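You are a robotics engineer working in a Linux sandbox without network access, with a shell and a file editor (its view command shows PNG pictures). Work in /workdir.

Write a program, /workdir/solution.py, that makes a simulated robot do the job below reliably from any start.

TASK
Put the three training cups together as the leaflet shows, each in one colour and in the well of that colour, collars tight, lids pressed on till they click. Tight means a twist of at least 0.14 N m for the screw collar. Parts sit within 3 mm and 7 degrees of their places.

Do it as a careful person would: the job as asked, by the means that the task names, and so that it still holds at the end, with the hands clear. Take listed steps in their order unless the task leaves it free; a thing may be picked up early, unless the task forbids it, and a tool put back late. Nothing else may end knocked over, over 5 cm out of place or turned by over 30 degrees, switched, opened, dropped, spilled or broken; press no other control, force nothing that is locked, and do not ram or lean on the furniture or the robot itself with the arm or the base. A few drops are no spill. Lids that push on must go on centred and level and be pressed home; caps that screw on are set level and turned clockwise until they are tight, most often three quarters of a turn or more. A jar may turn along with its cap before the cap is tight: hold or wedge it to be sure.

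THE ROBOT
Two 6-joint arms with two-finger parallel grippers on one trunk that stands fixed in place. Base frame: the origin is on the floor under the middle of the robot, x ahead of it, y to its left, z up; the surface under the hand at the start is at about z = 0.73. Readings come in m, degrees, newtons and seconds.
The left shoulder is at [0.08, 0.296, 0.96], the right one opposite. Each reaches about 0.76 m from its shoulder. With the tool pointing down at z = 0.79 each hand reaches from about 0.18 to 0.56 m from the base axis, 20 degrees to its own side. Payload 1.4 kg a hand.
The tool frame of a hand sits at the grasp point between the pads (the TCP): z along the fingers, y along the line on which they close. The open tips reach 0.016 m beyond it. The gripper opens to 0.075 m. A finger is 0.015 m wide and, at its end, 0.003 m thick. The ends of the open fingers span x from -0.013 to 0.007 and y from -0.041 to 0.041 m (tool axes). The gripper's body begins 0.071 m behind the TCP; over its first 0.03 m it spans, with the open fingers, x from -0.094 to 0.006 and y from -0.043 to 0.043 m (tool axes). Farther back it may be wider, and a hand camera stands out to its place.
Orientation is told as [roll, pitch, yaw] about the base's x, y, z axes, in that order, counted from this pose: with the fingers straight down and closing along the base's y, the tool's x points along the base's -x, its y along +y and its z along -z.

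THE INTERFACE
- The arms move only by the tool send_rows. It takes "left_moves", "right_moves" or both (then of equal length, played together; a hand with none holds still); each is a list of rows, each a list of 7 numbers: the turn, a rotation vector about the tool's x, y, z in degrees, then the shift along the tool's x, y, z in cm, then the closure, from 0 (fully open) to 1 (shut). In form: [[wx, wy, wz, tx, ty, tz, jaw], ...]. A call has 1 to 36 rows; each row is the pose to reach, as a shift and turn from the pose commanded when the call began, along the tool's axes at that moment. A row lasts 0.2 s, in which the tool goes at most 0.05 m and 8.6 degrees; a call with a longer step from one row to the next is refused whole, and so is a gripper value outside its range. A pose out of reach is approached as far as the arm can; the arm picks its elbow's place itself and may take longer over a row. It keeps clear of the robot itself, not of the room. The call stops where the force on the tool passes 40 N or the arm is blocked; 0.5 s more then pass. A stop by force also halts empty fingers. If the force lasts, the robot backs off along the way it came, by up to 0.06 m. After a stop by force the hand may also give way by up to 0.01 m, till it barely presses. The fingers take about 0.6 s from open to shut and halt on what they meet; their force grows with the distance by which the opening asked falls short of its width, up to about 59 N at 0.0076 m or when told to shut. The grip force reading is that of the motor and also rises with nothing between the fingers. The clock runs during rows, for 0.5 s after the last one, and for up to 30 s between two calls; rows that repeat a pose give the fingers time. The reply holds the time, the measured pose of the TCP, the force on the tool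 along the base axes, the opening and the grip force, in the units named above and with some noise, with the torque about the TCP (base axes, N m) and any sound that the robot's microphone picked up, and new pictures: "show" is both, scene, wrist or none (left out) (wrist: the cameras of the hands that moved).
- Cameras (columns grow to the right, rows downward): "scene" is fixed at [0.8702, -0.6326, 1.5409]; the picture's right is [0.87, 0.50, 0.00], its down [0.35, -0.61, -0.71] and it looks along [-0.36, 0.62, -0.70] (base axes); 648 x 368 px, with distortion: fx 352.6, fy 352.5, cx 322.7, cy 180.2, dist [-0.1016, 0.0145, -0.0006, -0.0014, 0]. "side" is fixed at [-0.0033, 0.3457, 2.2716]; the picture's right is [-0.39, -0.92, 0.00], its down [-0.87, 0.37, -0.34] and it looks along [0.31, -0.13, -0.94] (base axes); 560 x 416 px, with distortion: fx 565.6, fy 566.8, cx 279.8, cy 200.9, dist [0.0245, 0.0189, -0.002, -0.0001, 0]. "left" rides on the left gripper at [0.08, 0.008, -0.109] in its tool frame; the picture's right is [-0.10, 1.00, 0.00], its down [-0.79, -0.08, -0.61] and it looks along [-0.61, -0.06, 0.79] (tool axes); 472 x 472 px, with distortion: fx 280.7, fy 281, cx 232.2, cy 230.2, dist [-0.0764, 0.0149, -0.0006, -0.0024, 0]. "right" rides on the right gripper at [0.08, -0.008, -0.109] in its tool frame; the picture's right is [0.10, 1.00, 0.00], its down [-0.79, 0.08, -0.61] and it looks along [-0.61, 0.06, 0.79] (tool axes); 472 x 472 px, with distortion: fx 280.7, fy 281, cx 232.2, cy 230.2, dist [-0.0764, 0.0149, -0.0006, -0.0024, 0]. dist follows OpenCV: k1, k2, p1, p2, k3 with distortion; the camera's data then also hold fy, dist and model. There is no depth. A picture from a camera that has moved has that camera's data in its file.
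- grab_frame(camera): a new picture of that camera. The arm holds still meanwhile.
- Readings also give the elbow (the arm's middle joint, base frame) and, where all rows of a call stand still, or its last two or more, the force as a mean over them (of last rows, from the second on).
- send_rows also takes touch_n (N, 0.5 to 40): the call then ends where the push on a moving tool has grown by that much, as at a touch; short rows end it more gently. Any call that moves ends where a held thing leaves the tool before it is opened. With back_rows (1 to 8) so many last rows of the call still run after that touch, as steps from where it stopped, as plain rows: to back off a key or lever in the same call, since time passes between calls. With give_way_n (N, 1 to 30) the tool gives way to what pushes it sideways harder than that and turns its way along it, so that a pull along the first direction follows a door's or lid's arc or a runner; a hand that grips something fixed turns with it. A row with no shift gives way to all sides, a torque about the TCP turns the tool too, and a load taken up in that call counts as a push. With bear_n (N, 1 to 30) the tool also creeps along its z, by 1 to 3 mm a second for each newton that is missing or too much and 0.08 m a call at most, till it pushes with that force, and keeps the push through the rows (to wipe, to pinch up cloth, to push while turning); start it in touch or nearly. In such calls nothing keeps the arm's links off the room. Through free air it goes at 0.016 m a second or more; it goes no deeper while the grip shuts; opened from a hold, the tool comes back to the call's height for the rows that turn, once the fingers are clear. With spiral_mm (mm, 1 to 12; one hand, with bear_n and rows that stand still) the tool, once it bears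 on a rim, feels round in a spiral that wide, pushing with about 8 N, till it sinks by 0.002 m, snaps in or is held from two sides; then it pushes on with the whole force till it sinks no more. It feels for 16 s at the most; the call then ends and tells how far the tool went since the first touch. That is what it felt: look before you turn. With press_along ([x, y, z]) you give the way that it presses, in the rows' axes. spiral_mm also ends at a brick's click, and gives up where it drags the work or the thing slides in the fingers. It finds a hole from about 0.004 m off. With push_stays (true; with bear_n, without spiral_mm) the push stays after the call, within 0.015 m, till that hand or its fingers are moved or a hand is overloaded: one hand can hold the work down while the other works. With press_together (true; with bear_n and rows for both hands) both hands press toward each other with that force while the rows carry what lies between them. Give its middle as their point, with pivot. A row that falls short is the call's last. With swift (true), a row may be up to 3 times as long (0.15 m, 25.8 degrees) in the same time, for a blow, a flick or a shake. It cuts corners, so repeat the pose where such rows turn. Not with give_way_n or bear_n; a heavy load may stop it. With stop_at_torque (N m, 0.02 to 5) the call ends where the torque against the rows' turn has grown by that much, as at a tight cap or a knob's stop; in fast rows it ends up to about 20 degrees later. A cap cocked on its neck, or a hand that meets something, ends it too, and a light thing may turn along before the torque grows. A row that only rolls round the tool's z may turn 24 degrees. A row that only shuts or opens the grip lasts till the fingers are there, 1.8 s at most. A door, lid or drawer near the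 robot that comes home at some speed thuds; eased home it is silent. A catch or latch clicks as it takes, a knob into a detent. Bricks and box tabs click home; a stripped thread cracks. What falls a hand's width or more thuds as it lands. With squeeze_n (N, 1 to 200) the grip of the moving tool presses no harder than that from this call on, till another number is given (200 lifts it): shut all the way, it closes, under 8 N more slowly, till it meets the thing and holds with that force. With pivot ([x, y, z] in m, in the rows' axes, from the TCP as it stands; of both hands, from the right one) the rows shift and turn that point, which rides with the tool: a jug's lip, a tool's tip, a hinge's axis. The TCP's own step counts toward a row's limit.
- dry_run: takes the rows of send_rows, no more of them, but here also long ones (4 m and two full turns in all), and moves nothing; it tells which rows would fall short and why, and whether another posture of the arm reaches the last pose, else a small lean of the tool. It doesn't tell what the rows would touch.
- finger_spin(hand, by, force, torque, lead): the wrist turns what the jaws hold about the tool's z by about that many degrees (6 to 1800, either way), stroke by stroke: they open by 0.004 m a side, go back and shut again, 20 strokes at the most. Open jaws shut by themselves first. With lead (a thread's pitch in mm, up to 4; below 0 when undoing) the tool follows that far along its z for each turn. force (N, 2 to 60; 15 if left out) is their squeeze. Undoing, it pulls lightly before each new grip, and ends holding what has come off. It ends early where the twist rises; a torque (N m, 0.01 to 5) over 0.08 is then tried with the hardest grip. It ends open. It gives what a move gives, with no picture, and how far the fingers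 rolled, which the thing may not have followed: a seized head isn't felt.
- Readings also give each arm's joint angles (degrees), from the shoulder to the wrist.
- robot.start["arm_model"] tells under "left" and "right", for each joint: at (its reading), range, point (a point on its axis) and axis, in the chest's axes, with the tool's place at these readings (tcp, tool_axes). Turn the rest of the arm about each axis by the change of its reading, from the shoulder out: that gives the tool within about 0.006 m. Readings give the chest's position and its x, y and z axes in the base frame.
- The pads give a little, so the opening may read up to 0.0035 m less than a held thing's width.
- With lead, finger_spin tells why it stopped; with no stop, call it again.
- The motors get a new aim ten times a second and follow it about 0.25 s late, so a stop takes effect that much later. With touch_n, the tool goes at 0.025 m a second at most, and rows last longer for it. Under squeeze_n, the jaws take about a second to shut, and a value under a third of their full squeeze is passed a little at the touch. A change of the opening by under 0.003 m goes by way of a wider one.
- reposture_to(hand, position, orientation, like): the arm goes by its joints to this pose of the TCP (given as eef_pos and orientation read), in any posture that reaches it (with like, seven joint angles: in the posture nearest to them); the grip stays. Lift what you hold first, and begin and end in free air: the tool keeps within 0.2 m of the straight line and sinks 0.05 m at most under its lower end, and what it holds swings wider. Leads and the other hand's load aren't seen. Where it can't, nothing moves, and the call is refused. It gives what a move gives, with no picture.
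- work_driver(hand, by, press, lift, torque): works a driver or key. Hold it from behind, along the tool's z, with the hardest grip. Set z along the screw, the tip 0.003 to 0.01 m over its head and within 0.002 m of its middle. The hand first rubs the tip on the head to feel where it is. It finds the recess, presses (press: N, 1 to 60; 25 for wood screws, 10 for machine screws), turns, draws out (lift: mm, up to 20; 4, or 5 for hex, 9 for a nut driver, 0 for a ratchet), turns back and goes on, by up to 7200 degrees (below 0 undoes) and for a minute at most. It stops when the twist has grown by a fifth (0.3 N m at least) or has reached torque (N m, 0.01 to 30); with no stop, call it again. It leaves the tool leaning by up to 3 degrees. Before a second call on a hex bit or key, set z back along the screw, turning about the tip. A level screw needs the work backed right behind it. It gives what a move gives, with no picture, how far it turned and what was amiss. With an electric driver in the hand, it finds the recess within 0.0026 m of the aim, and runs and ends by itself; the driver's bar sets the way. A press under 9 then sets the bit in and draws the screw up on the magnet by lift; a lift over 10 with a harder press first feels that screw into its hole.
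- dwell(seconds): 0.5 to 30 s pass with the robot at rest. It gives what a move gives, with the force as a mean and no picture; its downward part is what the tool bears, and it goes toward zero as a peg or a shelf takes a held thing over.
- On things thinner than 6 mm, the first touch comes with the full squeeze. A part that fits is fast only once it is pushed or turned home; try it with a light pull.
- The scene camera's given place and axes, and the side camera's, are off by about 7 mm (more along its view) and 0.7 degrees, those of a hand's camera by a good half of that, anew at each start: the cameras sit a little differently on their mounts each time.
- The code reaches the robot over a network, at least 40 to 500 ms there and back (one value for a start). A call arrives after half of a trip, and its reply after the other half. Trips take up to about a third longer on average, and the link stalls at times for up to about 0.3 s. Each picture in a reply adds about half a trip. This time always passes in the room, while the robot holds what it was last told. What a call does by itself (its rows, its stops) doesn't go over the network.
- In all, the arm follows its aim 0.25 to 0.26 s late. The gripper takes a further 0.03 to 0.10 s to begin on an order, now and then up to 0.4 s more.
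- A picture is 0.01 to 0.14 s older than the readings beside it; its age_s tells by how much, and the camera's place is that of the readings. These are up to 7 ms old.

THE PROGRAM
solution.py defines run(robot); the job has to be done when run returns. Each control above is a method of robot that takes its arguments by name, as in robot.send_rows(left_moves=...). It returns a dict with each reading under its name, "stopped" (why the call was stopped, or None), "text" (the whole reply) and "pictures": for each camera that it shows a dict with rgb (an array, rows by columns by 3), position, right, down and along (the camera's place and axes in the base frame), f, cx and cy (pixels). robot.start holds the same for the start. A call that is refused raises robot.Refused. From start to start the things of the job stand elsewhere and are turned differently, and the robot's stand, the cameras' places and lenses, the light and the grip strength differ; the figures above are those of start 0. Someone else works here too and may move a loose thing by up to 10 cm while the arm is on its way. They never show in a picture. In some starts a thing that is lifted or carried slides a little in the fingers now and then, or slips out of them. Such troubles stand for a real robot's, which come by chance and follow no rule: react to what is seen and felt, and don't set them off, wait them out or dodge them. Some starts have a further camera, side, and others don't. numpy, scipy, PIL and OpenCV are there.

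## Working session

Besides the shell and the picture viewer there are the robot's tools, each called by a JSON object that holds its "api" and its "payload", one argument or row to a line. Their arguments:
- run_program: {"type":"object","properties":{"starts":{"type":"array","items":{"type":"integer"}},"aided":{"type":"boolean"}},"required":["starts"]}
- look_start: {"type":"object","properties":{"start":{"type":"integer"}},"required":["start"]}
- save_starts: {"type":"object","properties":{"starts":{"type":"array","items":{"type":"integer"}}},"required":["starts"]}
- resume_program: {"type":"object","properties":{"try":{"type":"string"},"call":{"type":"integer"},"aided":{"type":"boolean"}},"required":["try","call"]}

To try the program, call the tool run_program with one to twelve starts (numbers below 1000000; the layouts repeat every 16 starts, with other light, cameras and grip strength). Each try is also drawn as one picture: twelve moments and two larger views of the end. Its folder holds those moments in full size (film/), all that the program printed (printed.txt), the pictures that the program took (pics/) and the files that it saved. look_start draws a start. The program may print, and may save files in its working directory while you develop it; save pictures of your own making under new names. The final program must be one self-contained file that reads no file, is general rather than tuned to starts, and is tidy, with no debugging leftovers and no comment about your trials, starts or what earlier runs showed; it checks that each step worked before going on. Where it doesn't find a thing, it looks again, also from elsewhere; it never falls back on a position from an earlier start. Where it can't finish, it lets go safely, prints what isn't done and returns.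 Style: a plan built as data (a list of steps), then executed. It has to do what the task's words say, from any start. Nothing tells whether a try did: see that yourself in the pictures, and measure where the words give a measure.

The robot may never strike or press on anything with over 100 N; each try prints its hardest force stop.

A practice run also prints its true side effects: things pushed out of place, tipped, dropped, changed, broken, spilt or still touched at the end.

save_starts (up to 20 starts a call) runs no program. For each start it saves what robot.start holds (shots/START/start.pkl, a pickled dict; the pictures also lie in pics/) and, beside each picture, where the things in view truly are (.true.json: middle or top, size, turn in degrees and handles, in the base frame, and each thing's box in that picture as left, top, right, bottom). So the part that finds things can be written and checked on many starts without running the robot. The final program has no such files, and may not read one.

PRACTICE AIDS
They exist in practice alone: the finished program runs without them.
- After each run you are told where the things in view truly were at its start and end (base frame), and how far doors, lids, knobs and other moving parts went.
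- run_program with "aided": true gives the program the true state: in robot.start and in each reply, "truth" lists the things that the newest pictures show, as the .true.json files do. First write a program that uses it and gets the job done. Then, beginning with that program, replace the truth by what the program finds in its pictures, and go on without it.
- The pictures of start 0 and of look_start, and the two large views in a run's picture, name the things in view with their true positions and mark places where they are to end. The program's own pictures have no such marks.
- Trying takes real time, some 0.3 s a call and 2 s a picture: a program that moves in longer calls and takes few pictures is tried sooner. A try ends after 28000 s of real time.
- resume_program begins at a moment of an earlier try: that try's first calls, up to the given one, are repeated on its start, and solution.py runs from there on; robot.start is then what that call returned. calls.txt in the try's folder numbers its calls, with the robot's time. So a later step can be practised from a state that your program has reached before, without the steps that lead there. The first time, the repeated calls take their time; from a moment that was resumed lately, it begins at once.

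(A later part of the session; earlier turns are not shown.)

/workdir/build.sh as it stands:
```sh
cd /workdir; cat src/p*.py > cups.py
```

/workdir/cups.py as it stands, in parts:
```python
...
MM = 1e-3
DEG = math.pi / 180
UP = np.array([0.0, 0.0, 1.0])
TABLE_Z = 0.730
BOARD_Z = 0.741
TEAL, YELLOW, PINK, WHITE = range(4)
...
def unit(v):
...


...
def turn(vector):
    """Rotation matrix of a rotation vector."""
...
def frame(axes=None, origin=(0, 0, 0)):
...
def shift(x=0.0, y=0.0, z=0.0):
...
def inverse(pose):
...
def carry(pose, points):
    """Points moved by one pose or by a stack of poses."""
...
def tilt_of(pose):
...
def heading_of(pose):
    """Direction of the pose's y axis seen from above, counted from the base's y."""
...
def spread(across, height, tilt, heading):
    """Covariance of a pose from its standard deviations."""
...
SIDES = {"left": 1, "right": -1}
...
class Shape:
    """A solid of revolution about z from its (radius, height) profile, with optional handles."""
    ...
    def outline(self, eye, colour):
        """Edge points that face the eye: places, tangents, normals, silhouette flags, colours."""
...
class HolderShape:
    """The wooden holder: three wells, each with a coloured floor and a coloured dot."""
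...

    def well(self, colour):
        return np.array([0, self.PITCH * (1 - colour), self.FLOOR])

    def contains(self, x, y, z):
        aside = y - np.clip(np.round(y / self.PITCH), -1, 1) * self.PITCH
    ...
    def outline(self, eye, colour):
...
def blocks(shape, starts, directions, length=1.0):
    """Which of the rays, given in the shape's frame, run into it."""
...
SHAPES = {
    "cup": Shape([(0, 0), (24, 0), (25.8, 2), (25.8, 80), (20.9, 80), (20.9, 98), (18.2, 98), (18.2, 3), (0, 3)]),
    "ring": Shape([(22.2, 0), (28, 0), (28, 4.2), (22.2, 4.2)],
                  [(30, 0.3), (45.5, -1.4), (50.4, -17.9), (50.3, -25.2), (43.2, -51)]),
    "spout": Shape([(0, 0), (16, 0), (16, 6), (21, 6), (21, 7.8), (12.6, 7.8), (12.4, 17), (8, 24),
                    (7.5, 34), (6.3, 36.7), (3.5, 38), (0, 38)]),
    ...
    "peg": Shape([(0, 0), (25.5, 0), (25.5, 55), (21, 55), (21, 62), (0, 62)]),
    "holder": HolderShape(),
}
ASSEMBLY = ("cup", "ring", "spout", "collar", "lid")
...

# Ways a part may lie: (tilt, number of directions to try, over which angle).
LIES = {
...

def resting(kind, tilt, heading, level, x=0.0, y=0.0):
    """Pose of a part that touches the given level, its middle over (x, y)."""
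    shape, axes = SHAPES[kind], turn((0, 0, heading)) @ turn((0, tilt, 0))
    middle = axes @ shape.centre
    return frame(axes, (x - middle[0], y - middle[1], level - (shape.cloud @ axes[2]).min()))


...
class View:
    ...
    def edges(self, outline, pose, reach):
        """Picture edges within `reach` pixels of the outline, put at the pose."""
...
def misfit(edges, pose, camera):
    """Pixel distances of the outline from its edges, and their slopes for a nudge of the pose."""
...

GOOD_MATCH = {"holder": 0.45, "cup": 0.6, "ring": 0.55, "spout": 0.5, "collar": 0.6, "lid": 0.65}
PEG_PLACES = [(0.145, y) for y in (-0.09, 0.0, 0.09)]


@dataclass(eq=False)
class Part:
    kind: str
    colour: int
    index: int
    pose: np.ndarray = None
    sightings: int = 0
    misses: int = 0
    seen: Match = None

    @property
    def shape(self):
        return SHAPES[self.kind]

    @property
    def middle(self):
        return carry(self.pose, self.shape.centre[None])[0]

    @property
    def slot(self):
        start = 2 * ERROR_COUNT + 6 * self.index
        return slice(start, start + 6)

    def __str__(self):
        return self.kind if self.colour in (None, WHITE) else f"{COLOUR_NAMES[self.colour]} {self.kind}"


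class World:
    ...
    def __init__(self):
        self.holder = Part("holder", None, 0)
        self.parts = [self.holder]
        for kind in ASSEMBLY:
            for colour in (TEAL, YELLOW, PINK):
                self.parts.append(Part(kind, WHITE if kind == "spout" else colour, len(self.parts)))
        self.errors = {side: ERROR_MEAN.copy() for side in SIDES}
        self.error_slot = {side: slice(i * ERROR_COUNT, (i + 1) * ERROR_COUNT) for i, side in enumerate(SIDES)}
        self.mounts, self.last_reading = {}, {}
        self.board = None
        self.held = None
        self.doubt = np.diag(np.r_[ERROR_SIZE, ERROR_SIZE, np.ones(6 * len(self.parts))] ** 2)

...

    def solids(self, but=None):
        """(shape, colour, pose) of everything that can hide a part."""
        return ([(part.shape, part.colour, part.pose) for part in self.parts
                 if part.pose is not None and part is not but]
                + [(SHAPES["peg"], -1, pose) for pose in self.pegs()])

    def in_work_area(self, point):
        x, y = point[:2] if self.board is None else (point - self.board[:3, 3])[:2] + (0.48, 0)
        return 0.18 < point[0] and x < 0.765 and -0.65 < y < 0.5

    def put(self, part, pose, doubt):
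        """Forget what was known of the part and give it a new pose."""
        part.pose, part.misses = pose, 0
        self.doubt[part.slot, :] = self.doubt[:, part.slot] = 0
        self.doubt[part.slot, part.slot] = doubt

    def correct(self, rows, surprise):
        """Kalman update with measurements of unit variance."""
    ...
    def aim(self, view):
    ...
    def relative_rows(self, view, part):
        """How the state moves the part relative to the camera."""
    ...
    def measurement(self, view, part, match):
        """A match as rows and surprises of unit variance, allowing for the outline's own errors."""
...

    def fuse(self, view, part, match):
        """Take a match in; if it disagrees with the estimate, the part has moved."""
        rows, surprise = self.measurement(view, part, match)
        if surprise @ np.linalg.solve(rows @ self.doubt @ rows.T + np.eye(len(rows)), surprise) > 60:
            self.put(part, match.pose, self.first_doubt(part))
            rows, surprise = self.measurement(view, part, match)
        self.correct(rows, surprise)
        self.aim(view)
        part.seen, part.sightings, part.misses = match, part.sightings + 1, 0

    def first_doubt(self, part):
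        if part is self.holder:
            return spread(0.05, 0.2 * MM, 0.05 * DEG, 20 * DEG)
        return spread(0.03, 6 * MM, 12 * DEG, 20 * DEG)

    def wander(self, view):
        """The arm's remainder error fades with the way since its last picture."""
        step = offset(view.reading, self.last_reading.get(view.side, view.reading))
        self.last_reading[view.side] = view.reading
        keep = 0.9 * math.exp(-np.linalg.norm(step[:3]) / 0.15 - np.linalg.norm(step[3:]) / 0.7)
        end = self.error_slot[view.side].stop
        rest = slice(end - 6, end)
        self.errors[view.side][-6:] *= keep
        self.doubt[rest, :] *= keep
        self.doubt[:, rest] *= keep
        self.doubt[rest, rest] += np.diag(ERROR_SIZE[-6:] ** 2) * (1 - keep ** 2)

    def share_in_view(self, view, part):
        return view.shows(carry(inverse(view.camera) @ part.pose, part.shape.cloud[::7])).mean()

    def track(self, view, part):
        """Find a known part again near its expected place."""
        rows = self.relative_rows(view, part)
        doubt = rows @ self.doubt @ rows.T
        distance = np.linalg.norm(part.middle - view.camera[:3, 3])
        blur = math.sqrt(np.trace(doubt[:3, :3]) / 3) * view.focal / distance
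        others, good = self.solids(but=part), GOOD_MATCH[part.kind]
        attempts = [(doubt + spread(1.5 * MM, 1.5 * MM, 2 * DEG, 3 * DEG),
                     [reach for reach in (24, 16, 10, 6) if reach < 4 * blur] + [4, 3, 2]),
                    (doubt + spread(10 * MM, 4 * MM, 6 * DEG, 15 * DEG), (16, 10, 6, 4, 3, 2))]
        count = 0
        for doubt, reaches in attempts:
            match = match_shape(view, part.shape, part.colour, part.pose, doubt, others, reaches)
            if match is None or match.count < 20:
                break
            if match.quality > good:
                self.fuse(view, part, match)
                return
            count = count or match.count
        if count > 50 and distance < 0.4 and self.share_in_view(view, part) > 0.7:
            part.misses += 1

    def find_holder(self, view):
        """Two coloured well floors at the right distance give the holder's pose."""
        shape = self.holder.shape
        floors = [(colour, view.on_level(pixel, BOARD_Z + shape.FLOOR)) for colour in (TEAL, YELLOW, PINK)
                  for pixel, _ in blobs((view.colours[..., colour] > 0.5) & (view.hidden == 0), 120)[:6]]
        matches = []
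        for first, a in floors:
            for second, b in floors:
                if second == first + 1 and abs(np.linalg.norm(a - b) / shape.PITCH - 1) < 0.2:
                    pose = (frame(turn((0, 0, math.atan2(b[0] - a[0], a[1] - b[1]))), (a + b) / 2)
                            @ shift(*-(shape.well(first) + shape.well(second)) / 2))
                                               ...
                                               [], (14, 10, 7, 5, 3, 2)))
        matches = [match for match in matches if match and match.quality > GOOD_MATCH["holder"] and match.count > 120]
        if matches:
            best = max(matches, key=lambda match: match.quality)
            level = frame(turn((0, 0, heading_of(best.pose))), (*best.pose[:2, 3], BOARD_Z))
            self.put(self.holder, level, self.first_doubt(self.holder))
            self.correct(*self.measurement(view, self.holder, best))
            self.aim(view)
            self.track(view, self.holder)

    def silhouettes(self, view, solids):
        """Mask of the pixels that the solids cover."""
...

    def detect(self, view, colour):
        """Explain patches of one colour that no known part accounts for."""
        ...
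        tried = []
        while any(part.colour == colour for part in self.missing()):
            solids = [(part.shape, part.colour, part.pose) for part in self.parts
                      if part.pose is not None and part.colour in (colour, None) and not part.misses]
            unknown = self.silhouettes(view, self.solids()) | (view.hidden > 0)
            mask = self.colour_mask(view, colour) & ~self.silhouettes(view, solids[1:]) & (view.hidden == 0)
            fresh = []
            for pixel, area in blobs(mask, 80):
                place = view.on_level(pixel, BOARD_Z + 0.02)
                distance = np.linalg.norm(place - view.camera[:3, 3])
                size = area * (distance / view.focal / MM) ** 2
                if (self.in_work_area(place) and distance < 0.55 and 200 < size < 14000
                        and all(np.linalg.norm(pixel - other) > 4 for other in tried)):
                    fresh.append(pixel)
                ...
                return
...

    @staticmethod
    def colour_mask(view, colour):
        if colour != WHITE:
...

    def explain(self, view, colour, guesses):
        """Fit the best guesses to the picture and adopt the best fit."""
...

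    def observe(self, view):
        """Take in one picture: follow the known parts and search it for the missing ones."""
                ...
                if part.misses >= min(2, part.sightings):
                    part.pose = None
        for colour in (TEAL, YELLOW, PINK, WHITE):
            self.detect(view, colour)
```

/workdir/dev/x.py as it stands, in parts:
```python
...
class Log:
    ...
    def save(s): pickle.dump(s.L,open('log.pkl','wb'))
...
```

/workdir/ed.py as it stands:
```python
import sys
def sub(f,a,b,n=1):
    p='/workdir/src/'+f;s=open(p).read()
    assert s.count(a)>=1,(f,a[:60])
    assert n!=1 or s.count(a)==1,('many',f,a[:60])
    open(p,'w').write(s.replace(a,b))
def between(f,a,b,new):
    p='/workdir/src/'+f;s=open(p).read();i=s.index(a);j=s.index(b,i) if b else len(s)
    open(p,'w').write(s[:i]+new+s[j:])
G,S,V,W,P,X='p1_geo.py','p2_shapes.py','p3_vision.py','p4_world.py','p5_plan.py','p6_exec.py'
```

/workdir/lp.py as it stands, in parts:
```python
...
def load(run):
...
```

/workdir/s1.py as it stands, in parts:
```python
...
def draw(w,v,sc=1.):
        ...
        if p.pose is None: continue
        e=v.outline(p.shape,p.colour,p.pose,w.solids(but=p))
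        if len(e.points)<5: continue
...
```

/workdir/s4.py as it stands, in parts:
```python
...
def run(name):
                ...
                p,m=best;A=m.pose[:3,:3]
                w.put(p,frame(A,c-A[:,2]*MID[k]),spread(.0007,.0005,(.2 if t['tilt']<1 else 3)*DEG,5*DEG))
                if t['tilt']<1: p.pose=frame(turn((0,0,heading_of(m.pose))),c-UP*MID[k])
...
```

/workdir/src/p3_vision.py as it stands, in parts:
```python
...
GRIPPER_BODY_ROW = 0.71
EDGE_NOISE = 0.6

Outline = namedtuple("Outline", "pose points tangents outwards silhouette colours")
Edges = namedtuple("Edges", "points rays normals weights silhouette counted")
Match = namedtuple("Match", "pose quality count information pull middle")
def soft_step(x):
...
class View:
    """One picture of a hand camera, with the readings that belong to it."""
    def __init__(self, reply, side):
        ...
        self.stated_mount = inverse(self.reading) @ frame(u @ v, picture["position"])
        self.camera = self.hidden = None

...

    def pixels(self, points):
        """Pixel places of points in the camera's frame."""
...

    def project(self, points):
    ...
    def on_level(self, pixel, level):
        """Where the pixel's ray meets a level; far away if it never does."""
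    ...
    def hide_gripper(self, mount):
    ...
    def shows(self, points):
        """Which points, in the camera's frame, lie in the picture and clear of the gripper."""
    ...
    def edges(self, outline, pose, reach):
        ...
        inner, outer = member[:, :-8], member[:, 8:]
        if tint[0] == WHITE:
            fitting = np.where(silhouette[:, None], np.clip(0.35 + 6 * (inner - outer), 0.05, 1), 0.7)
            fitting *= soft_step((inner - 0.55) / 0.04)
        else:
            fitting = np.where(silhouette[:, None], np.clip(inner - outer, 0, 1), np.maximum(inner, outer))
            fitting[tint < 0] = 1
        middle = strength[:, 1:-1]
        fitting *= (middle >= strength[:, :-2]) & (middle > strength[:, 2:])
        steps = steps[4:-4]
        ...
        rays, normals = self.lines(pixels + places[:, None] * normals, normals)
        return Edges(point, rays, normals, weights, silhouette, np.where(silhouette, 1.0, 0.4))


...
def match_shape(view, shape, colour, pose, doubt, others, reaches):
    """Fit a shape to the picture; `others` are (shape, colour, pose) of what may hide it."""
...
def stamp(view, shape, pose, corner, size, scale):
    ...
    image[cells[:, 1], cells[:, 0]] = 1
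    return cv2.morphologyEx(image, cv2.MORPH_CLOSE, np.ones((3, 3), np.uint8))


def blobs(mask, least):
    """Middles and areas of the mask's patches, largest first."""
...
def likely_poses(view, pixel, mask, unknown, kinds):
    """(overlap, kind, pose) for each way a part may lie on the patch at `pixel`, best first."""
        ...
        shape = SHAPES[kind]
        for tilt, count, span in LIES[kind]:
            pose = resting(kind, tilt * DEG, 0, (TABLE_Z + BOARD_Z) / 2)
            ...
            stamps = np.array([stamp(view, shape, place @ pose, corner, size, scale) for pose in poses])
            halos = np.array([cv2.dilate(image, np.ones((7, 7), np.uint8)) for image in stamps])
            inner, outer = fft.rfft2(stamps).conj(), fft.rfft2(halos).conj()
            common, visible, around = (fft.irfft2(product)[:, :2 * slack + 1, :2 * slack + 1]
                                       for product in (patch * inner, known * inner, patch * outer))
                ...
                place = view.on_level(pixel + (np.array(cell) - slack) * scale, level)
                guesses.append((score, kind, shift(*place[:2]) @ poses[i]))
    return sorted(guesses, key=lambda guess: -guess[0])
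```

View /workdir/v/a.png

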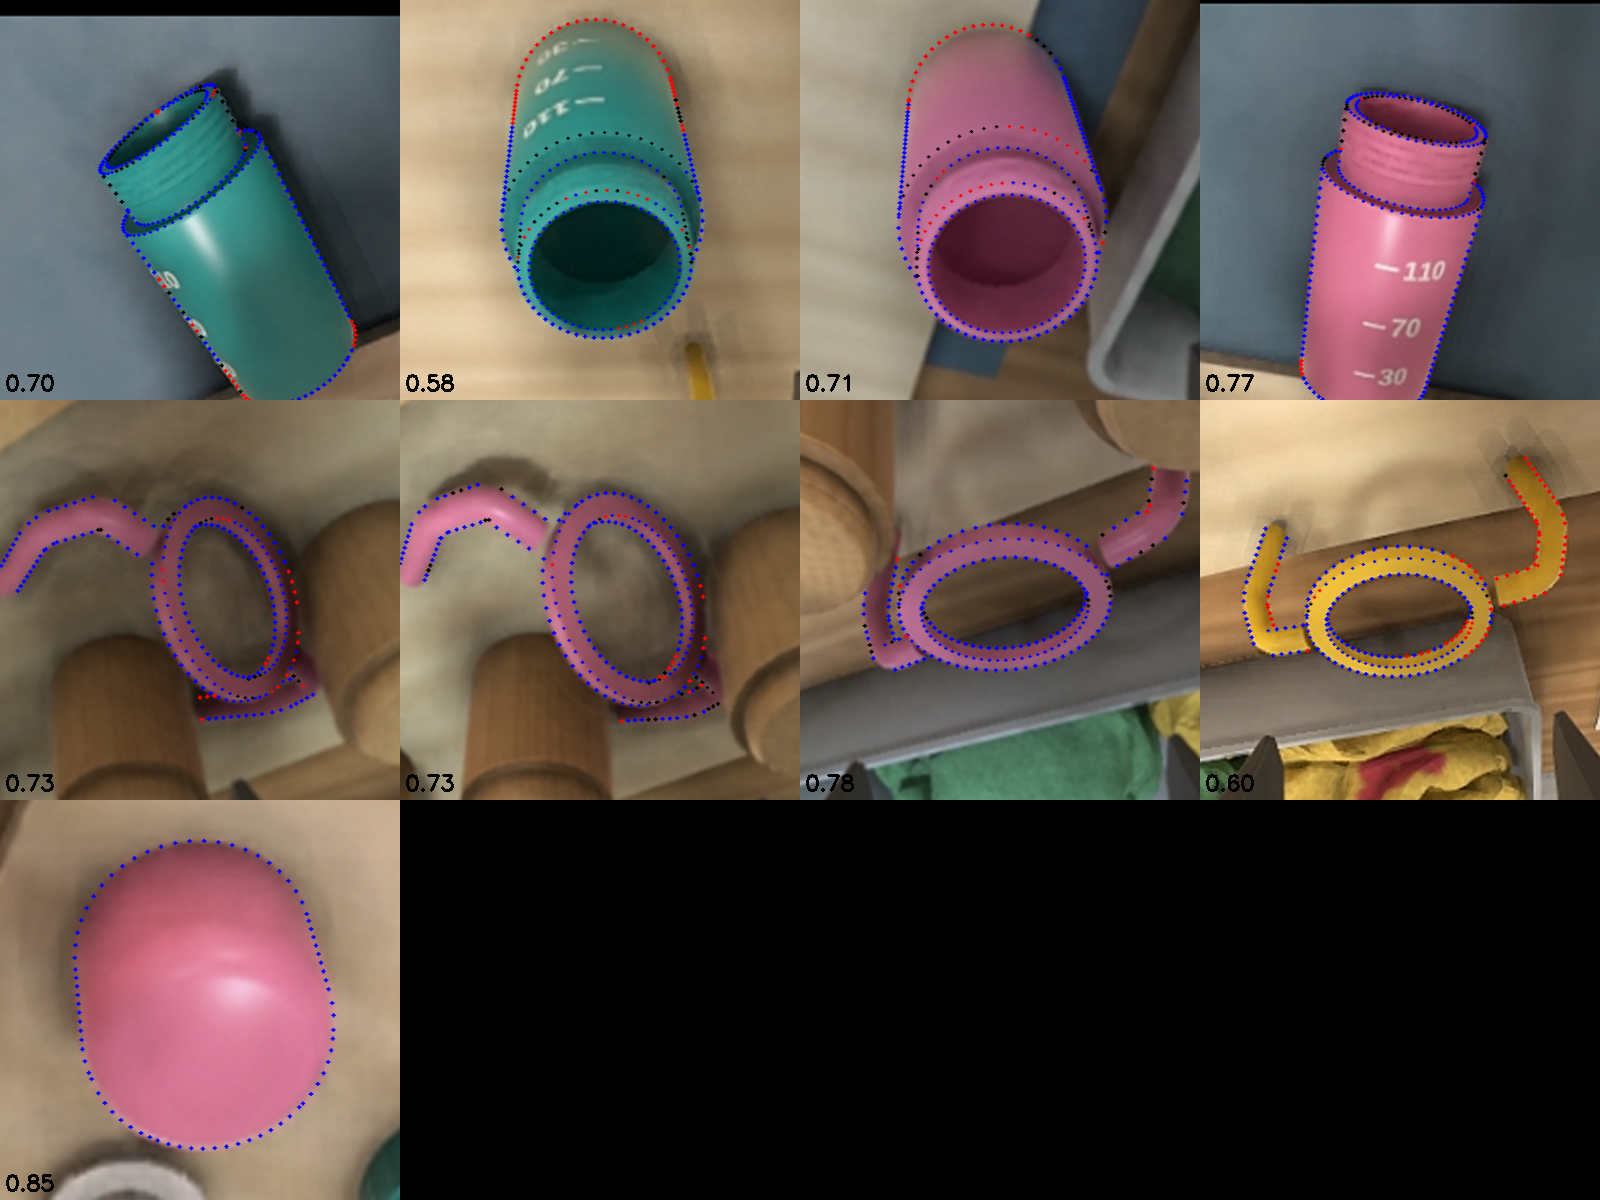

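```bash
cd /workdir; cat > s6.py <<'E'
from s1 import *
D=[];ref={}
rs=np.random.RandomState(0)
for n,f in enumerate(sorted(glob.glob('lab/*.pkl'))):
    name,mounts,board,_,out=pickle.load(open(f,'rb'));L=load(name)
    for i,h,cam,P in out[:18]:
        v=View(L[i][2],h);v.hide_gripper(mounts[h]);v.camera=cam;rgb=cv2.GaussianBlur(v.rgb,(0,0),.8)
        solids=[(SHAPES[a],b,d) for a,b,d,_ in P]+[(SHAPES['peg'],-1,board@shift(*x)) for x in PEG_PLACES]
        def add(X,lab,own=None):
            X=X[v.shows(carry(inverse(cam),X))&(np.linalg.norm(X-cam[:3,3],axis=1)<.5)]
            if not len(X): return
            e=unit(cam[:3,3]-X);ok=np.ones(len(X),bool)
            for s,c,p in solids:
                if p is own: continue
                Q=inverse(p);ok&=~blocks(s,carry(Q,X),e@Q[:3,:3].T)
            U=np.round(v.project(X[ok])).astype(int);D.append(np.c_[rgb[U[:,1],U[:,0]],np.tile([lab,2*n+(h=='left'),i],(len(U),1))])
        for k,c,p,q in P:
            if not q or k=='holder': continue
            s=SHAPES[k]
            X=s.tubes[:,:3] if k=='ring' else s.cloud[rs.permutation(len(s.cloud))[:60]]*[.8,.8,.85]+[0,0,.002]
            add(carry(p,X),c,p)
        add(carry(board,np.c_[rs.uniform(-.05,.21,150),rs.uniform(-.42,.42,150),np.zeros(150)]),4)
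        add(carry(board,np.c_[rs.uniform(-.2,.25,150),rs.uniform(-.6,-.44,150),np.zeros(150)-.011]),5)
        add(carry(board,np.c_[rs.uniform(-.2,-.07,100),rs.uniform(-.44,0,100),np.zeros(100)-.011]),5)
        add(carry(board,np.c_[rs.uniform(-.2,-.07,100),rs.uniform(.12,.42,100),np.zeros(100)-.011]),6)
        for s,c,p in solids[-3:]: add(carry(p,s.cloud[rs.permutation(len(s.cloud))[:20]]*[.8,.8,.85]),7,p)
D=np.concatenate(D);np.save('pix.npy',D)
E
python3 s6.py; cat > s7.py <<'E'
import numpy as np,cv2
D=np.load('pix.npy');c=12
ab=np.log((D[:,[0,2]]+c)/(D[:,1:2]+c));lab=D[:,3].astype(int);cam=D[:,4].astype(int)
med=np.array([np.median(ab[(cam==k)&(lab==4)],0) for k in range(cam.max()+1)]);print(med.mean(0),med.std(0),med.min(0),med.max(0))
wm=np.array([np.median(ab[(cam==k)&(lab==3)],0)-med[k] for k in range(cam.max()+1) if ((cam==k)&(lab==3)).sum()>50]);print('white-board',wm.mean(0),wm.std(0))
COL=[(160,160,0),(0,190,230),(180,80,255),(0,0,0),(0,160,0),(0,80,200),(255,0,0),(120,120,120)]
ims=[]
for x in (ab,ab-med[cam]+med.mean(0)):
    im=np.full((800,720,3),255,np.uint8)
    for g in np.arange(-2,2,.25): cv2.line(im,(int(380+g*300),0),(int(380+g*300),800),(200,)*3 if g else (0,0,0));cv2.line(im,(0,int(170-g*300)),(720,int(170-g*300)),(200,)*3 if g else (0,0,0))
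    for j in np.random.permutation(len(x))[:120000]:
        u,v=int(380+x[j,0]*300),int(170-x[j,1]*300)
        if 0<=u<720 and 0<=v<800: im[v,u]=COL[lab[j]]
    ims.append(im)
cv2.imwrite('v/a.png',np.hstack(ims))
E
python3 s7.py
```

```text
[nan nan] [nan nan] [nan nan] [nan nan]
white-board [-0.06016157  0.1311996 ] [0.01592626 0.01231025]
numpy/_core/fromnumeric.py:3860: RuntimeWarning: Mean of empty slice.
  return _methods._mean(a, axis=axis, dtype=dtype,
numpy/_core/_methods.py:136: RuntimeWarning: invalid value encountered in divide
  ret = um.true_divide(
Traceback (most recent call last):
  File "/workdir/s7.py", line 12, in <module>
    u,v=int(380+x[j,0]*300),int(170-x[j,1]*300)
        ~~~^^^^^^^^^^^^^^^^
ValueError: cannot convert float NaN to integer
```

```bash
cd /workdir; sed -i 's/;print(med.mean(0)/;med=np.where(np.isnan(med),np.nanmean(med,0),med);print(med.mean(0)/' s7.py; python3 s7.py 2>/dev/null
```

```text
[ 0.10852856 -0.19104245] [0.0360607  0.02934967] [ 0.00850371 -0.25499762] [ 0.17441827 -0.12145346]
white-board [-0.06016157  0.1311996 ] [0.01592626 0.01231025]
```

View /workdir/v/a.png

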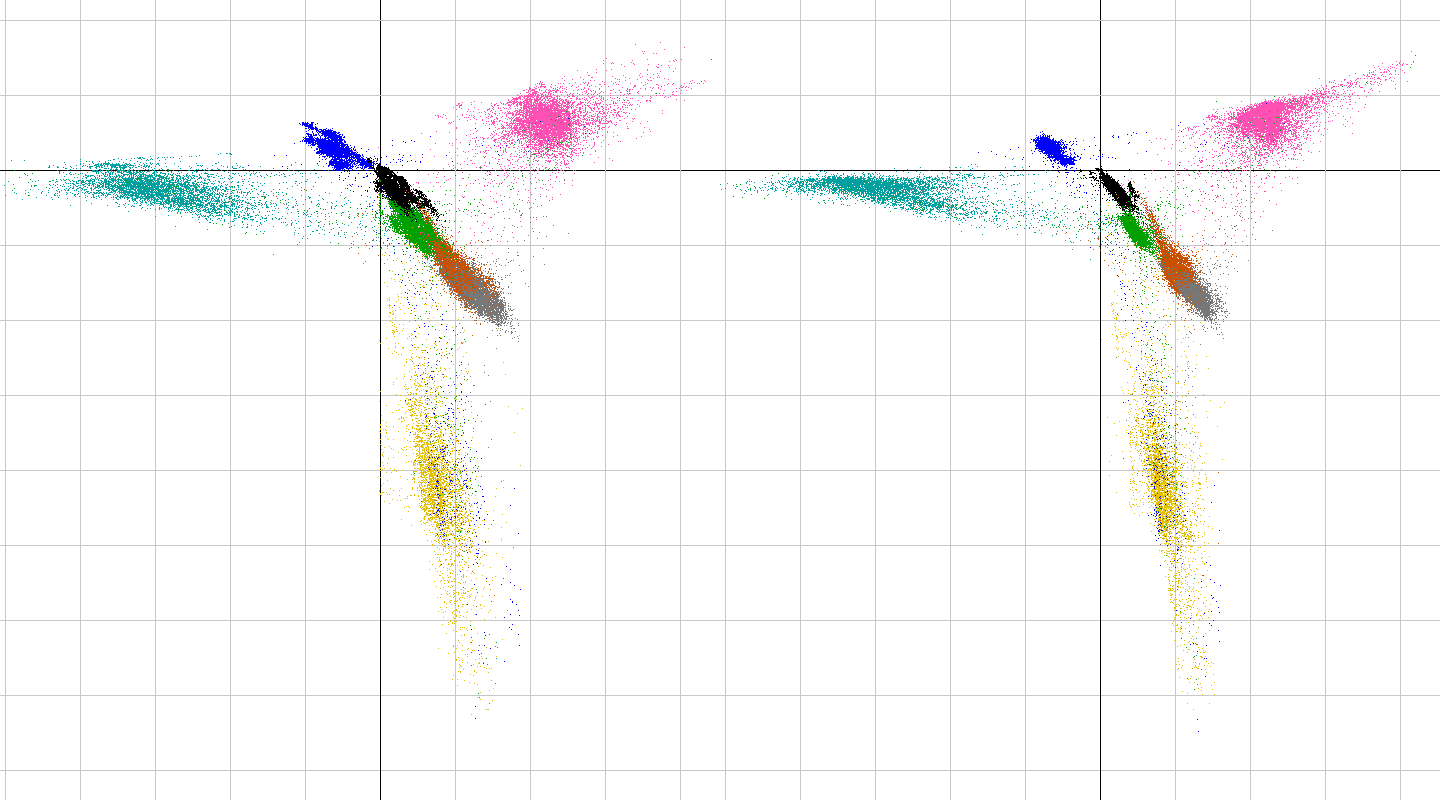

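```bash
cd /workdir; python3 - <<'E'
from ed import *
between(V,"        self.camera = self.hidden = None","    def pixels(",'''        self.camera = self.hidden = self.colours = None
        red, green, blue = cv2.split(np.log(cv2.GaussianBlur(self.rgb, (0, 0), 0.6) + 12))
        self.chroma = cv2.merge([red - green, blue - green])

    def classify(self, board_chroma):
        """How teal, yellow, pink and white each pixel is; above zero means it has that colour."""
        red, blue = cv2.split(self.chroma + np.float32(BOARD_CHROMA - board_chroma))
        pink = red + 0.9 * blue
        self.colours = cv2.merge([np.minimum(-pink, 0.15 - red) - 0.27, -blue - 1.25 * np.maximum(red, 0) - 0.22,
                                  pink - 0.25, 2 * (0.085 - cv2.magnitude(red - 0.045, blue + 0.055))])

    def mask(self, colour):
        mask = (self.colours[..., colour] > 0) & (self.hidden == 0)
        if colour == WHITE:
            mask &= (self.rgb[..., 1] > 45) & (self.rgb[..., 0] < GLARE)
            mask = cv2.morphologyEx(mask.astype(np.uint8), cv2.MORPH_OPEN, np.ones((4, 4), np.uint8)) > 0
        return mask

''')
sub(V,"EDGE_NOISE = 0.6\n","EDGE_NOISE = 0.6\nBOARD_CHROMA = np.array([0.11, -0.19])\nGLARE = 243\n")
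between(V,"        if tint[0] == WHITE:","        middle = strength[:, 1:-1]",'''        if tint[0] == WHITE:
            fitting = np.where(silhouette[:, None], np.clip(0.45 + 4 * (inner - outer), 0.05, 1), 0.7)
            fitting *= soft_step((inner + 0.55) / 0.08)
        else:
            fitting = np.where(silhouette[:, None], np.clip(6 * (inner - outer), 0, 1) * soft_step((inner + 0.15) / 0.03),
                               soft_step(np.maximum(inner, outer) / 0.03))
            fitting[tint < 0] = 1
''')
sub(V,"np.where(silhouette, 1.0, 0.4))","np.where(silhouette, 1.0, 0.3))")
sub(V,'''    return cv2.morphologyEx(image, cv2.MORPH_CLOSE, np.ones((3, 3), np.uint8))
''','''    image = cv2.morphologyEx(image, cv2.MORPH_CLOSE, np.ones((3, 3), np.uint8))
    return image * cv2.blur(image, (3, 3)) ** 1.5
''')
sub(V,"cv2.dilate(image, np.ones((7, 7), np.uint8)) for","cv2.dilate(np.sign(image), np.ones((9, 9), np.uint8)) for")
sub(V,"            common, visible, around =","            common, visible, around =")
between(W,"    @staticmethod\n    def colour_mask","    def explain(","")
sub(W,"blobs((view.colours[..., colour] > 0.5) & (view.hidden == 0), 120)","blobs(view.mask(colour), 120)")
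between(W,"            solids = [(part.shape","            fresh = []",'''            unknown = self.silhouettes(view, self.solids()) | (view.hidden > 0)
            mask = view.mask(colour) & ~self.silhouettes(view, [
                (part.shape, colour, part.pose) for part in self.parts
                if part.pose is not None and part.colour == colour and not part.misses])
            if self.holder.pose is not None and colour != WHITE:
                mask &= ~self.silhouettes(view, [(SHAPES["floor"], colour, self.well(colour))])
            if colour == WHITE:
                unknown |= view.rgb[..., 0] >= GLARE
''')
sub(W,"    def solids(self",'''    def well(self, colour):
        return self.holder.pose @ shift(*self.holder.shape.well(colour))

    def solids(self''')
sub(S,'''    "holder": HolderShape(),''','''    "floor": Shape([(0, 0), (20, 0), (20, 1), (0, 1)]),
    "holder": HolderShape(),''')
sub(S,"(20.9, 80), (20.9, 98), (18.2, 98)","(21, 80), (21, 83), (21.8, 85), (21.8, 95), (20.9, 98), (18.2, 98)")
sub(W,"        self.board = None\n","        self.board = None\n        self.board_chromas = {side: [] for side in SIDES}\n")
sub(W,'''        self.aim(view)
        for part in self.parts:
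            part.seen = None
        if self.holder.pose is None:
            self.find_holder(view)
            if self.holder.seen and self.board is None:
                self.board = self.holder.pose
''','''        self.aim(view)
        self.balance(view)
        for part in self.parts:
            part.seen = None
        if self.holder.pose is None:
            self.find_holder(view)
            if self.holder.seen and self.board is None:
                self.board = self.holder.pose
                self.balance(view)
''')
sub(W,"    def observe(self",'''    def balance(self, view):
        """Sort the picture's colours, with the pale board as the camera's colour reference."""
        chromas = self.board_chromas[view.side]
        if self.board is not None and self.held is None:
            points = carry(inverse(view.camera) @ self.board, BOARD_SAMPLES)
            pixels = view.pixels(points[view.shows(points)]).astype(int)
            found = view.chroma[pixels[:, 1], pixels[:, 0]]
            found = found[np.linalg.norm(found - BOARD_CHROMA, axis=1) < 0.15]
            if len(found) > 60:
                chromas.append(np.median(found, 0))
        view.classify(np.median(chromas, 0) if chromas else BOARD_CHROMA)

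    def observe(self''')
sub(W,"PEG_PLACES =","BOARD_SAMPLES = np.array([(x, y, 0) for x in np.arange(-0.04, 0.2, 0.02) for y in np.arange(-0.4, 0.41, 0.02)])\nPEG_PLACES =")
E
sed -i 's/v.hide_gripper(mounts\[h\]);v.camera=cam/v.hide_gripper(mounts[h]);v.camera=cam;v.classify(BOARD_CHROMA)/' s5.py
sh build.sh; export OMP_NUM_THREADS=1 OPENBLAS_NUM_THREADS=1; (python3 s1.py 17,20,21,23,24 >o1.txt 2>&1 & python3 s1.py 25,26,28,29,30 >o2.txt 2>&1; wait); cat o1.txt o2.txt
```

```text
17 9.9s rms [4.1 0.8 2.8] ['yellow cup [-3.6  0.8  1.4] t1 n2', 'spout [2.2 0.3 2.3] t3 n4', 'teal collar [ 3.2 -1.   0.7] t0 n4', 'yellow collar [-14.8   0.8   9.5] t165 n1', 'yellow lid [ 2.6 -1.3  1. ] t1 n3']
20 8.2s rms [2.7 1.  2.9] ['teal cup [-2.4  1.9  0.9] t1 n4', 'yellow cup [  9.4  -2.  -10.4] t5 n1', 'pink cup [-3.  -0.3  0.3] t1 n5', 'pink ring [-0.6  1.8  2.3] t1 n8']
21 8.4s rms [0.8 0.5 2.2] ['spout [-2.5 -0.8  6.2] t1 n3']
23 7.3s rms [1.8 3.  3.1] ['MISSING spout', 'pink cup [  5.5  10.7 -11.1] t5 n1', 'pink collar [-0.4 -1.8  2.6] t1 n3']
24 9.0s rms [0.4 1.3 1.7] ['teal cup [-0.1  2.7 -2.5] t2 n2', 'spout [-0.7 -3.9  3.4] t-1 n3']
25 7.6s rms [0.9 1.7 1.4] ['pink cup [ 2.8  5.1 -2.3] t57 n3', 'teal lid [-118.4  633.     1.2] t91 n2']
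26 7.8s rms [0.5 0.7 0.8] ['pink lid [ 97.5 140.4   7.3] t25 n5']
28 8.8s rms [2.1 2.2 3.5] ['MISSING yellow cup', 'pink cup [  7.1   7.7 -12.1] t5 n1', 'pink ring [-1.7  0.5  3.1] t0 n7']
29 8.5s rms [0.4 1.  1. ] ['MISSING pink cup']
30 6.9s rms [0.6 1.2 1.6] ['spout [-1.1 -3.5 -4.8] t92 n7']
```

```bash
cd /workdir; python3 - <<'E'
from ed import *
between(W,"GOOD_MATCH =","@dataclass",'''GOOD_MATCH, SURE_MATCH = 0.55, 0.72

# The workplace, measured from where the holder stands at first.
BOARD_LOW, BOARD_HIGH = np.array([-0.06, -0.43]), np.array([0.22, 0.43])
BOARD_SAMPLES = np.array([(x, y, 0) for x in np.arange(-0.04, 0.2, 0.02) for y in np.arange(-0.4, 0.41, 0.02)])
PEG_PLACES = [(0.145, y) for y in (-0.09, 0.0, 0.09)]


''')
sub(W,"    misses: int = 0\n","    misses: int = 0\n    trust: float = 0.0\n")
sub(W,"0.765 and -0.65 < y < 0.5","0.77 and -0.65 < y < 0.47")
between(W,"    def fuse(self","    def wander(",'''    def disagreement(self, rows, surprise):
        return surprise @ np.linalg.solve(rows @ self.doubt @ rows.T + np.eye(len(rows)), surprise)

    def fuse(self, view, part, match):
        """Take a match in; if it disagrees with the estimate, the part has moved."""
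        if self.disagreement(*self.measurement(view, part, match)) > 60:
            self.put(part, *self.at_rest(part.kind, match.pose))
            if self.disagreement(*self.measurement(view, part, match)) > 60:
                self.put(part, match.pose, spread(0.03, 8 * MM, 12 * DEG, 20 * DEG))
        self.correct(*self.measurement(view, part, match))
        self.aim(view)
        part.seen, part.misses, part.trust = match, 0, max(part.trust, match.quality)
        part.sightings += 1

    def ground(self, point, margin=0.0):
        """Height of what a thing at the point stands on; None within the margin of the board's edge."""
        if self.board is None:
            return None
        place = carry(inverse(self.board), point[None])[0, :2]
        inside = min((place - BOARD_LOW).min(), (BOARD_HIGH - place).min())
        return None if abs(inside) < margin else BOARD_Z if inside > 0 else TABLE_Z

    def at_rest(self, kind, pose):
        """A rough pose made level where the part can only stand level, and its covariance."""
        level = turn((0, 0, heading_of(pose)))
        if kind == "holder":
            return frame(level, (*pose[:2, 3], BOARD_Z)), spread(0.05, 0.2 * MM, 0.05 * DEG, 20 * DEG)
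        ground = self.ground(pose[:3, 3], 0.035)
        if kind != "ring" and ground and tilt_of(pose) < 25 * DEG and abs(pose[2, 3] - ground) < 0.02:
            return frame(level, (*pose[:2, 3], ground)), spread(0.03, 0.3 * MM, 0.3 * DEG, 20 * DEG)
        return pose, spread(0.03, 5 * MM, 12 * DEG, 20 * DEG)

''')
sub(W,"        part.pose, part.misses = pose, 0\n","        part.pose, part.misses, part.trust = pose, 0, 0.0\n")
between(W,"    def share_in_view","    def find_holder",'''    def share_in_view(self, view, part):
        return view.shows(carry(inverse(view.camera) @ part.pose, part.shape.cloud[::7])).mean()

    def track(self, view, part):
        """Find a known part again near its expected place."""
        rows = self.relative_rows(view, part)
        doubt = rows @ self.doubt @ rows.T
        distance = np.linalg.norm(part.middle - view.camera[:3, 3])
        blur = math.sqrt(np.trace(doubt[:3, :3]) / 3) * view.focal / distance
        others = self.solids(but=part)
        match = match_shape(view, part.shape, part.colour, part.pose, doubt + spread(MM, MM, DEG, 3 * DEG), others,
                            [reach for reach in (24, 16, 10, 6) if reach < 4 * blur] + [4, 2])
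        if match is None or match.count < 30:
            return
        if match.quality < SURE_MATCH:
            wider = match_shape(view, part.shape, part.colour, part.pose,
                                doubt + spread(10 * MM, 4 * MM, 6 * DEG, 15 * DEG), others, (16, 10, 6, 4, 2))
            if wider and wider.count > 30 and wider.quality > max(match.quality + 0.1, GOOD_MATCH + 0.1):
                match = wider
        if match.quality > GOOD_MATCH:
            self.fuse(view, part, match)
        elif distance < 0.45:
            part.trust = 0.0
            part.misses += match.quality < 0.4 and match.count > 45

''')
sub(W,'match.quality > GOOD_MATCH["holder"] and','match.quality > GOOD_MATCH and')
sub(W,'''            level = frame(turn((0, 0, heading_of(best.pose))), (*best.pose[:2, 3], BOARD_Z))
            self.put(self.holder, level, self.first_doubt(self.holder))
''','''            self.put(self.holder, *self.at_rest("holder", best.pose))
''')
between(W,"    def detect(self","    def balance(",'''    def unsure(self, colour):
        """The parts of a colour that are missing or were never seen well where they are thought to be."""
        return [part for part in self.parts if part.colour == colour and part is not self.held and not part.fitted
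                and (part.pose is None or part.trust < SURE_MATCH or part.sightings < 2 and not part.seen)]

    def detect(self, view, colour):
        """Explain patches of one colour that no surely known part accounts for."""
        kinds = ("spout",) if colour == WHITE else ("cup", "ring", "collar", "lid")
        tried = []
        while self.unsure(colour) and len(tried) < 6:
            vague = self.unsure(colour)
            solids = self.solids(*vague)
            if self.holder.pose is not None and colour != WHITE:
                solids.append((SHAPES["floor"], colour, self.well(colour)))
            mask = view.mask(colour) & ~self.silhouettes(view, [solid for solid in solids if solid[1] == colour])
            fresh = []
            for pixel, area in blobs(mask, 80):
                place = view.on_level(pixel, BOARD_Z + 0.02)
                distance = np.linalg.norm(place - view.camera[:3, 3])
                if (self.in_work_area(place) and distance < 0.55 and area * (distance / view.focal / MM) ** 2 > 250
                        and all(np.linalg.norm(pixel - other) > 4 for other in tried)):
                    fresh.append(pixel)
            if not fresh:
                return
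            tried.append(fresh[0])
            unknown = self.silhouettes(view, [solid for solid in solids if solid[0] is not self.holder.shape])
            unknown |= (view.hidden > 0) | (view.rgb[..., 0] >= GLARE)
            found = self.explain(view, colour, likely_poses(view, fresh[0], mask, unknown, kinds), solids)
            if found:
                self.adopt(view, vague, *found)

    def explain(self, view, colour, guesses, solids):
        """The kind and match of the guess that fits the picture best, if any fits."""
        fits = []
        for overlap, kind, pose in guesses[:4]:
            if overlap > max(0.3, 0.75 * guesses[0][0]):
                pose, doubt = self.at_rest(kind, pose)
                match = match_shape(view, SHAPES[kind], colour, pose, doubt + spread(0, 3 * MM, DEG, 0),
                                    solids, (8, 6, 4, 3, 2))
                if match and match.count > 45 and match.quality > GOOD_MATCH + 0.05 and self.in_work_area(match.middle):
                    fits.append((match.quality + 0.3 * overlap, kind, match))
        return max(fits, key=lambda fit: fit[0])[1:] if fits else None

    def adopt(self, view, vague, kind, match):
        """Give a new find to an unsure part of its kind, unless that part explains the picture as well."""
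        middle = carry(match.pose, SHAPES[kind].centre[None])[0]
        gaps = {part: 0.15 if part.pose is None else np.linalg.norm(part.middle - middle) for part in vague}
        there = [part for part in vague if gaps[part] < 0.03]
        if any(part.seen and part.seen.quality > match.quality - 0.04 for part in there):
            return
        fitting = [part for part in vague if part.kind == kind and (part in there or not part.seen)]
        if fitting:
            for part in there:
                part.pose = None
            part = min(fitting, key=lambda part: gaps[part] + 0.2 * (part not in there and part.trust > 0))
            self.put(part, *self.at_rest(kind, match.pose))
            part.sightings = 0
            self.fuse(view, part, match)

''')
sub(W,"    def solids(self, but=None):","    def solids(self, *but):")
sub(W,"part.pose is not None and part is not but]","part.pose is not None and part not in but]")
sub(W,"self.solids(but=part)","self.solids(part)")
sub(W,"    seen: Match = None\n","    seen: Match = None\n    fitted: bool = False\n")
sub(W,"                    part.pose = None\n        for colour","                    part.pose, part.trust = None, 0.0\n        for colour")
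sub(V,"                guesses.append((score, kind,","                guesses.append((score * (1 if usual else 0.85), kind,")
sub(V,"for tilt, count, span in LIES[kind]:","for tilt, count, span, usual in LIES[kind]:")
between(S,"# Ways a part may lie","def resting",'''# Ways a part may lie: tilt, number of directions to try, over which angle, and whether it is usual.
LIES = {
    "cup": ((0, 1, 360, True), (90, 24, 360, False)),
    "ring": ((0, 18, 180, True), (65, 36, 360, True), (180, 18, 180, False)),
    "spout": ((0, 1, 360, True), (22, 6, 360, True), (115, 12, 360, False)),
    "collar": ((0, 1, 360, True), (20, 6, 360, True), (90, 12, 360, False), (180, 1, 360, False)),
    "lid": ((0, 1, 360, True), (20, 6, 360, True), (90, 12, 360, False), (180, 1, 360, False)),
}


''')
E
sed -i 's/w.solids(but=p)/w.solids(p)/' s1.py
sh build.sh; export OMP_NUM_THREADS=1 OPENBLAS_NUM_THREADS=1; (python3 s1.py 17,20,21,23,24 >o1.txt 2>&1 & python3 s1.py 25,26,28,29,30 >o2.txt 2>&1; wait); cat o1.txt o2.txt
```

```text
17 11.3s rms [0.7 0.8 0.9] ['yellow cup [-2.2  1.5  1.4] t1 n2']
20 8.8s rms [0.7 0.7 0.9] []
21 7.9s rms [0.6 0.5 1. ] ['teal lid [ 1.  -0.9 -2.7] t-2 n2']
23 7.2s rms [1.9 2.8 3. ] ['MISSING spout', 'pink cup [  5.8   9.9 -11.1] t5 n1']
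24 10.3s rms [0.6 0.9 1.3] ['teal cup [-0.1  2.2 -2.9] t3 n2', 'spout [ 2.   0.9 -0.2] t-12 n3']
25 8.0s rms [0.4 0.7 1. ] ['spout [ 0.4 -1.2  2.1] t5 n5']
26 9.5s rms [0.6 0.9 0.6] ['teal lid [-0.4 -1.5  1.3] t6 n6']
28 8.3s rms [0.8 1.  1.1] ['spout [1.8 0.1 1.6] t7 n3']
29 8.0s rms [0.6 1.  0.9] []
30 9.7s rms [0.6 0.8 0.9] []
```

```bash
cd /workdir; export OMP_NUM_THREADS=1 OPENBLAS_NUM_THREADS=1; sed -i 's/spread(.0007,.0005,/spread(.0003,.0003,/' s4.py; (python3 s4.py 018_start{17,20,21,23,24} 004_start{0,3} > o1.txt 2>&1 & python3 s4.py 018_start{25,26,28,29,30} 004_start{10,13} >o2.txt 2>&1; wait); cat o1.txt o2.txt
cat > s8.py <<'E'
from s1 import *
import cups
obs={k:[] for k in ASSEMBLY}
for f in sorted(glob.glob('lab/*.pkl')):
    name,mounts,board,_,out=pickle.load(open(f,'rb'));L=load(name)
    for i,h,cam,P in out:
        v=View(L[i][2],h);v.hide_gripper(mounts[h]);v.camera=cam;v.classify(BOARD_CHROMA)
        for k,c,p,q in P:
            if not q or k=='holder' or np.linalg.norm(p[:3,3]-cam[:3,3])>.3: continue
            o=v.outline(SHAPES[k],c,p,[(SHAPES[a],b,d) for a,b,d,_ in P if d is not p and a!='holder']+[(SHAPES['peg'],-1,board@shift(*x)) for x in PEG_PLACES])
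            e=v.edges(o,p,3)
            if e is not None: obs[k].append((e,p,cam,*misfit(e,p,cam)))
for k,O in obs.items():
    s=SHAPES[k];Pr=s.profile;Hn=s.handle;n=len(Pr)+len(Hn);x=np.zeros(2*n+1)
    def basis(X):
        B=np.zeros((len(X),3,2*n+1))
        for i,p in enumerate(X):
            r=math.hypot(p[0],p[1]);ish=len(Hn) and r>.0285
            Q,o,pt=(Hn,len(Pr),np.array([abs(p[1]),p[2]])) if ish else (np.r_[Pr,Pr[:1]],0,np.array([r,p[2]]))
            d=Q[1:]-Q[:-1];t=np.clip(((pt-Q[:-1])*d).sum(1)/(d*d).sum(1),0,1);C=Q[:-1]+t[:,None]*d;j=np.linalg.norm(C-pt,axis=1).argmin()
            er=np.array([0,np.sign(p[1]),0]) if ish else np.array([p[0]/r,p[1]/r,0])
            for jj,w in ((j,1-t[j]),((j+1) if ish else (j+1)%len(Pr),t[j])):
                B[i,:,2*(o+jj)]+=w*er;B[i,:,2*(o+jj)+1]+=w*UP
            if ish: B[i,:,-1]=unit(p-er*C[j,0]-UP*C[j,1])
        return B
    Js=[np.einsum('ij,ijk->ik',J[:,:3]@p[:3,:3],basis(e.points)) for e,p,c,r,J in O];ds=[np.zeros(6) for _ in O]
    P0=np.linalg.inv(spread(.0005,.0004,.4*DEG,.5*DEG))
    for it in range(8):
        H=np.eye(2*n+1)/.0002**2;b=-H@x;K=[]
        for (e,p,c,r,J),A,d in zip(O,Js,ds):
            res=r+A@x+J@d;w=e.weights/(1+(res/(1.5 if it<3 else .8))**2)**2/1.0**2
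            Hpp=J.T@(J*w[:,None])+P0;Hpa=J.T@(A*w[:,None]);bp=-J.T@(w*res)-P0@d;G=np.linalg.solve(Hpp,Hpa);g=np.linalg.solve(Hpp,bp)
            H+=A.T@(A*w[:,None])-Hpa.T@G;b+=-A.T@(w*res)-Hpa.T@g;K.append((g,G))
        dx=np.linalg.solve(H,b);x+=dx
        for d,(g,G) in zip(ds,K): d+=g-G@dx
    print(k,len(O),[tuple(v) for v in np.round((np.r_[Pr,Hn]+x[:-1].reshape(-1,2))*1000,1).tolist()],'tube',round(x[-1]*1000,2),'pose',np.round(np.mean(ds,0)[:3]*1000,2))
E
python3 s8.py
```

```text
018_start17 [] []
018_start20 ['teal ring'] [('ring', [0.6, -0.05, 0.771])]
018_start21 ['teal ring'] [('ring', [0.484, -0.343, 0.77])]
018_start23 [] []
018_start24 ['spout'] [('spout', [0.573, -0.33, 0.76])]
004_start0 ['yellow collar'] [('collar', [0.685, -0.344, 0.751])]
004_start3 ['teal ring', 'yellow ring', 'pink ring', 'pink lid'] [('ring', [0.6, -0.1, 0.771]), ('lid', [0.631, -0.305, 0.758])]
018_start25 [] []
018_start26 ['yellow ring'] [('ring', [0.61, 0.453, 0.77])]
018_start28 ['teal ring'] [('ring', [0.645, -0.138, 0.77])]
018_start29 ['yellow ring'] [('ring', [0.604, 0.288, 0.77])]
018_start30 [] []
004_start10 [] []
004_start13 ['yellow cup', 'yellow ring'] []
cup 89 [(0.0, -0.0), (24.1, 0.2), (26.0, 2.6), (25.8, 80.3), (21.1, 79.7), (21.2, 83.0), (21.6, 85.2), (21.8, 95.3), (20.8, 97.7), (18.3, 97.7), (18.2, 3.0), (0.0, 3.0)] tube 0.0 pose [0.12 0.14 0.03]
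ring 42 [(22.3, 0.0), (27.9, 0.1), (28.1, 4.1), (22.1, 4.1), (30.0, 0.2), (45.5, -1.4), (50.4, -17.9), (50.3, -25.2), (43.5, -51.1)] tube 0.05 pose [-0.03  0.01 -0.01]
spout 74 [(0.0, 0.0), (15.9, 0.1), (16.0, 6.0), (21.0, 6.6), (21.1, 7.2), (12.7, 7.4), (12.6, 17.4), (8.0, 24.0), (7.4, 34.4), (6.5, 36.4), (3.5, 38.0), (0.0, 38.0)] tube 0.0 pose [0.   0.02 0.  ]
collar 16 [(22.2, 0.2), (26.0, 0.1), (26.4, 17.2), (20.8, 17.2), (20.5, 25.3), (13.6, 25.0), (13.4, 15.7), (22.0, 16.0)] tube 0.0 pose [0.01 0.04 0.02]
lid 15 [(22.0, -0.0), (24.9, -0.0), (24.9, 26.2), (24.0, 29.7), (22.2, 32.4), (19.3, 34.4), (15.9, 35.0), (0.0, 35.0), (0.0, 32.0), (22.0, 29.0)] tube 0.0 pose [ 0.05 -0.04  0.03]
```

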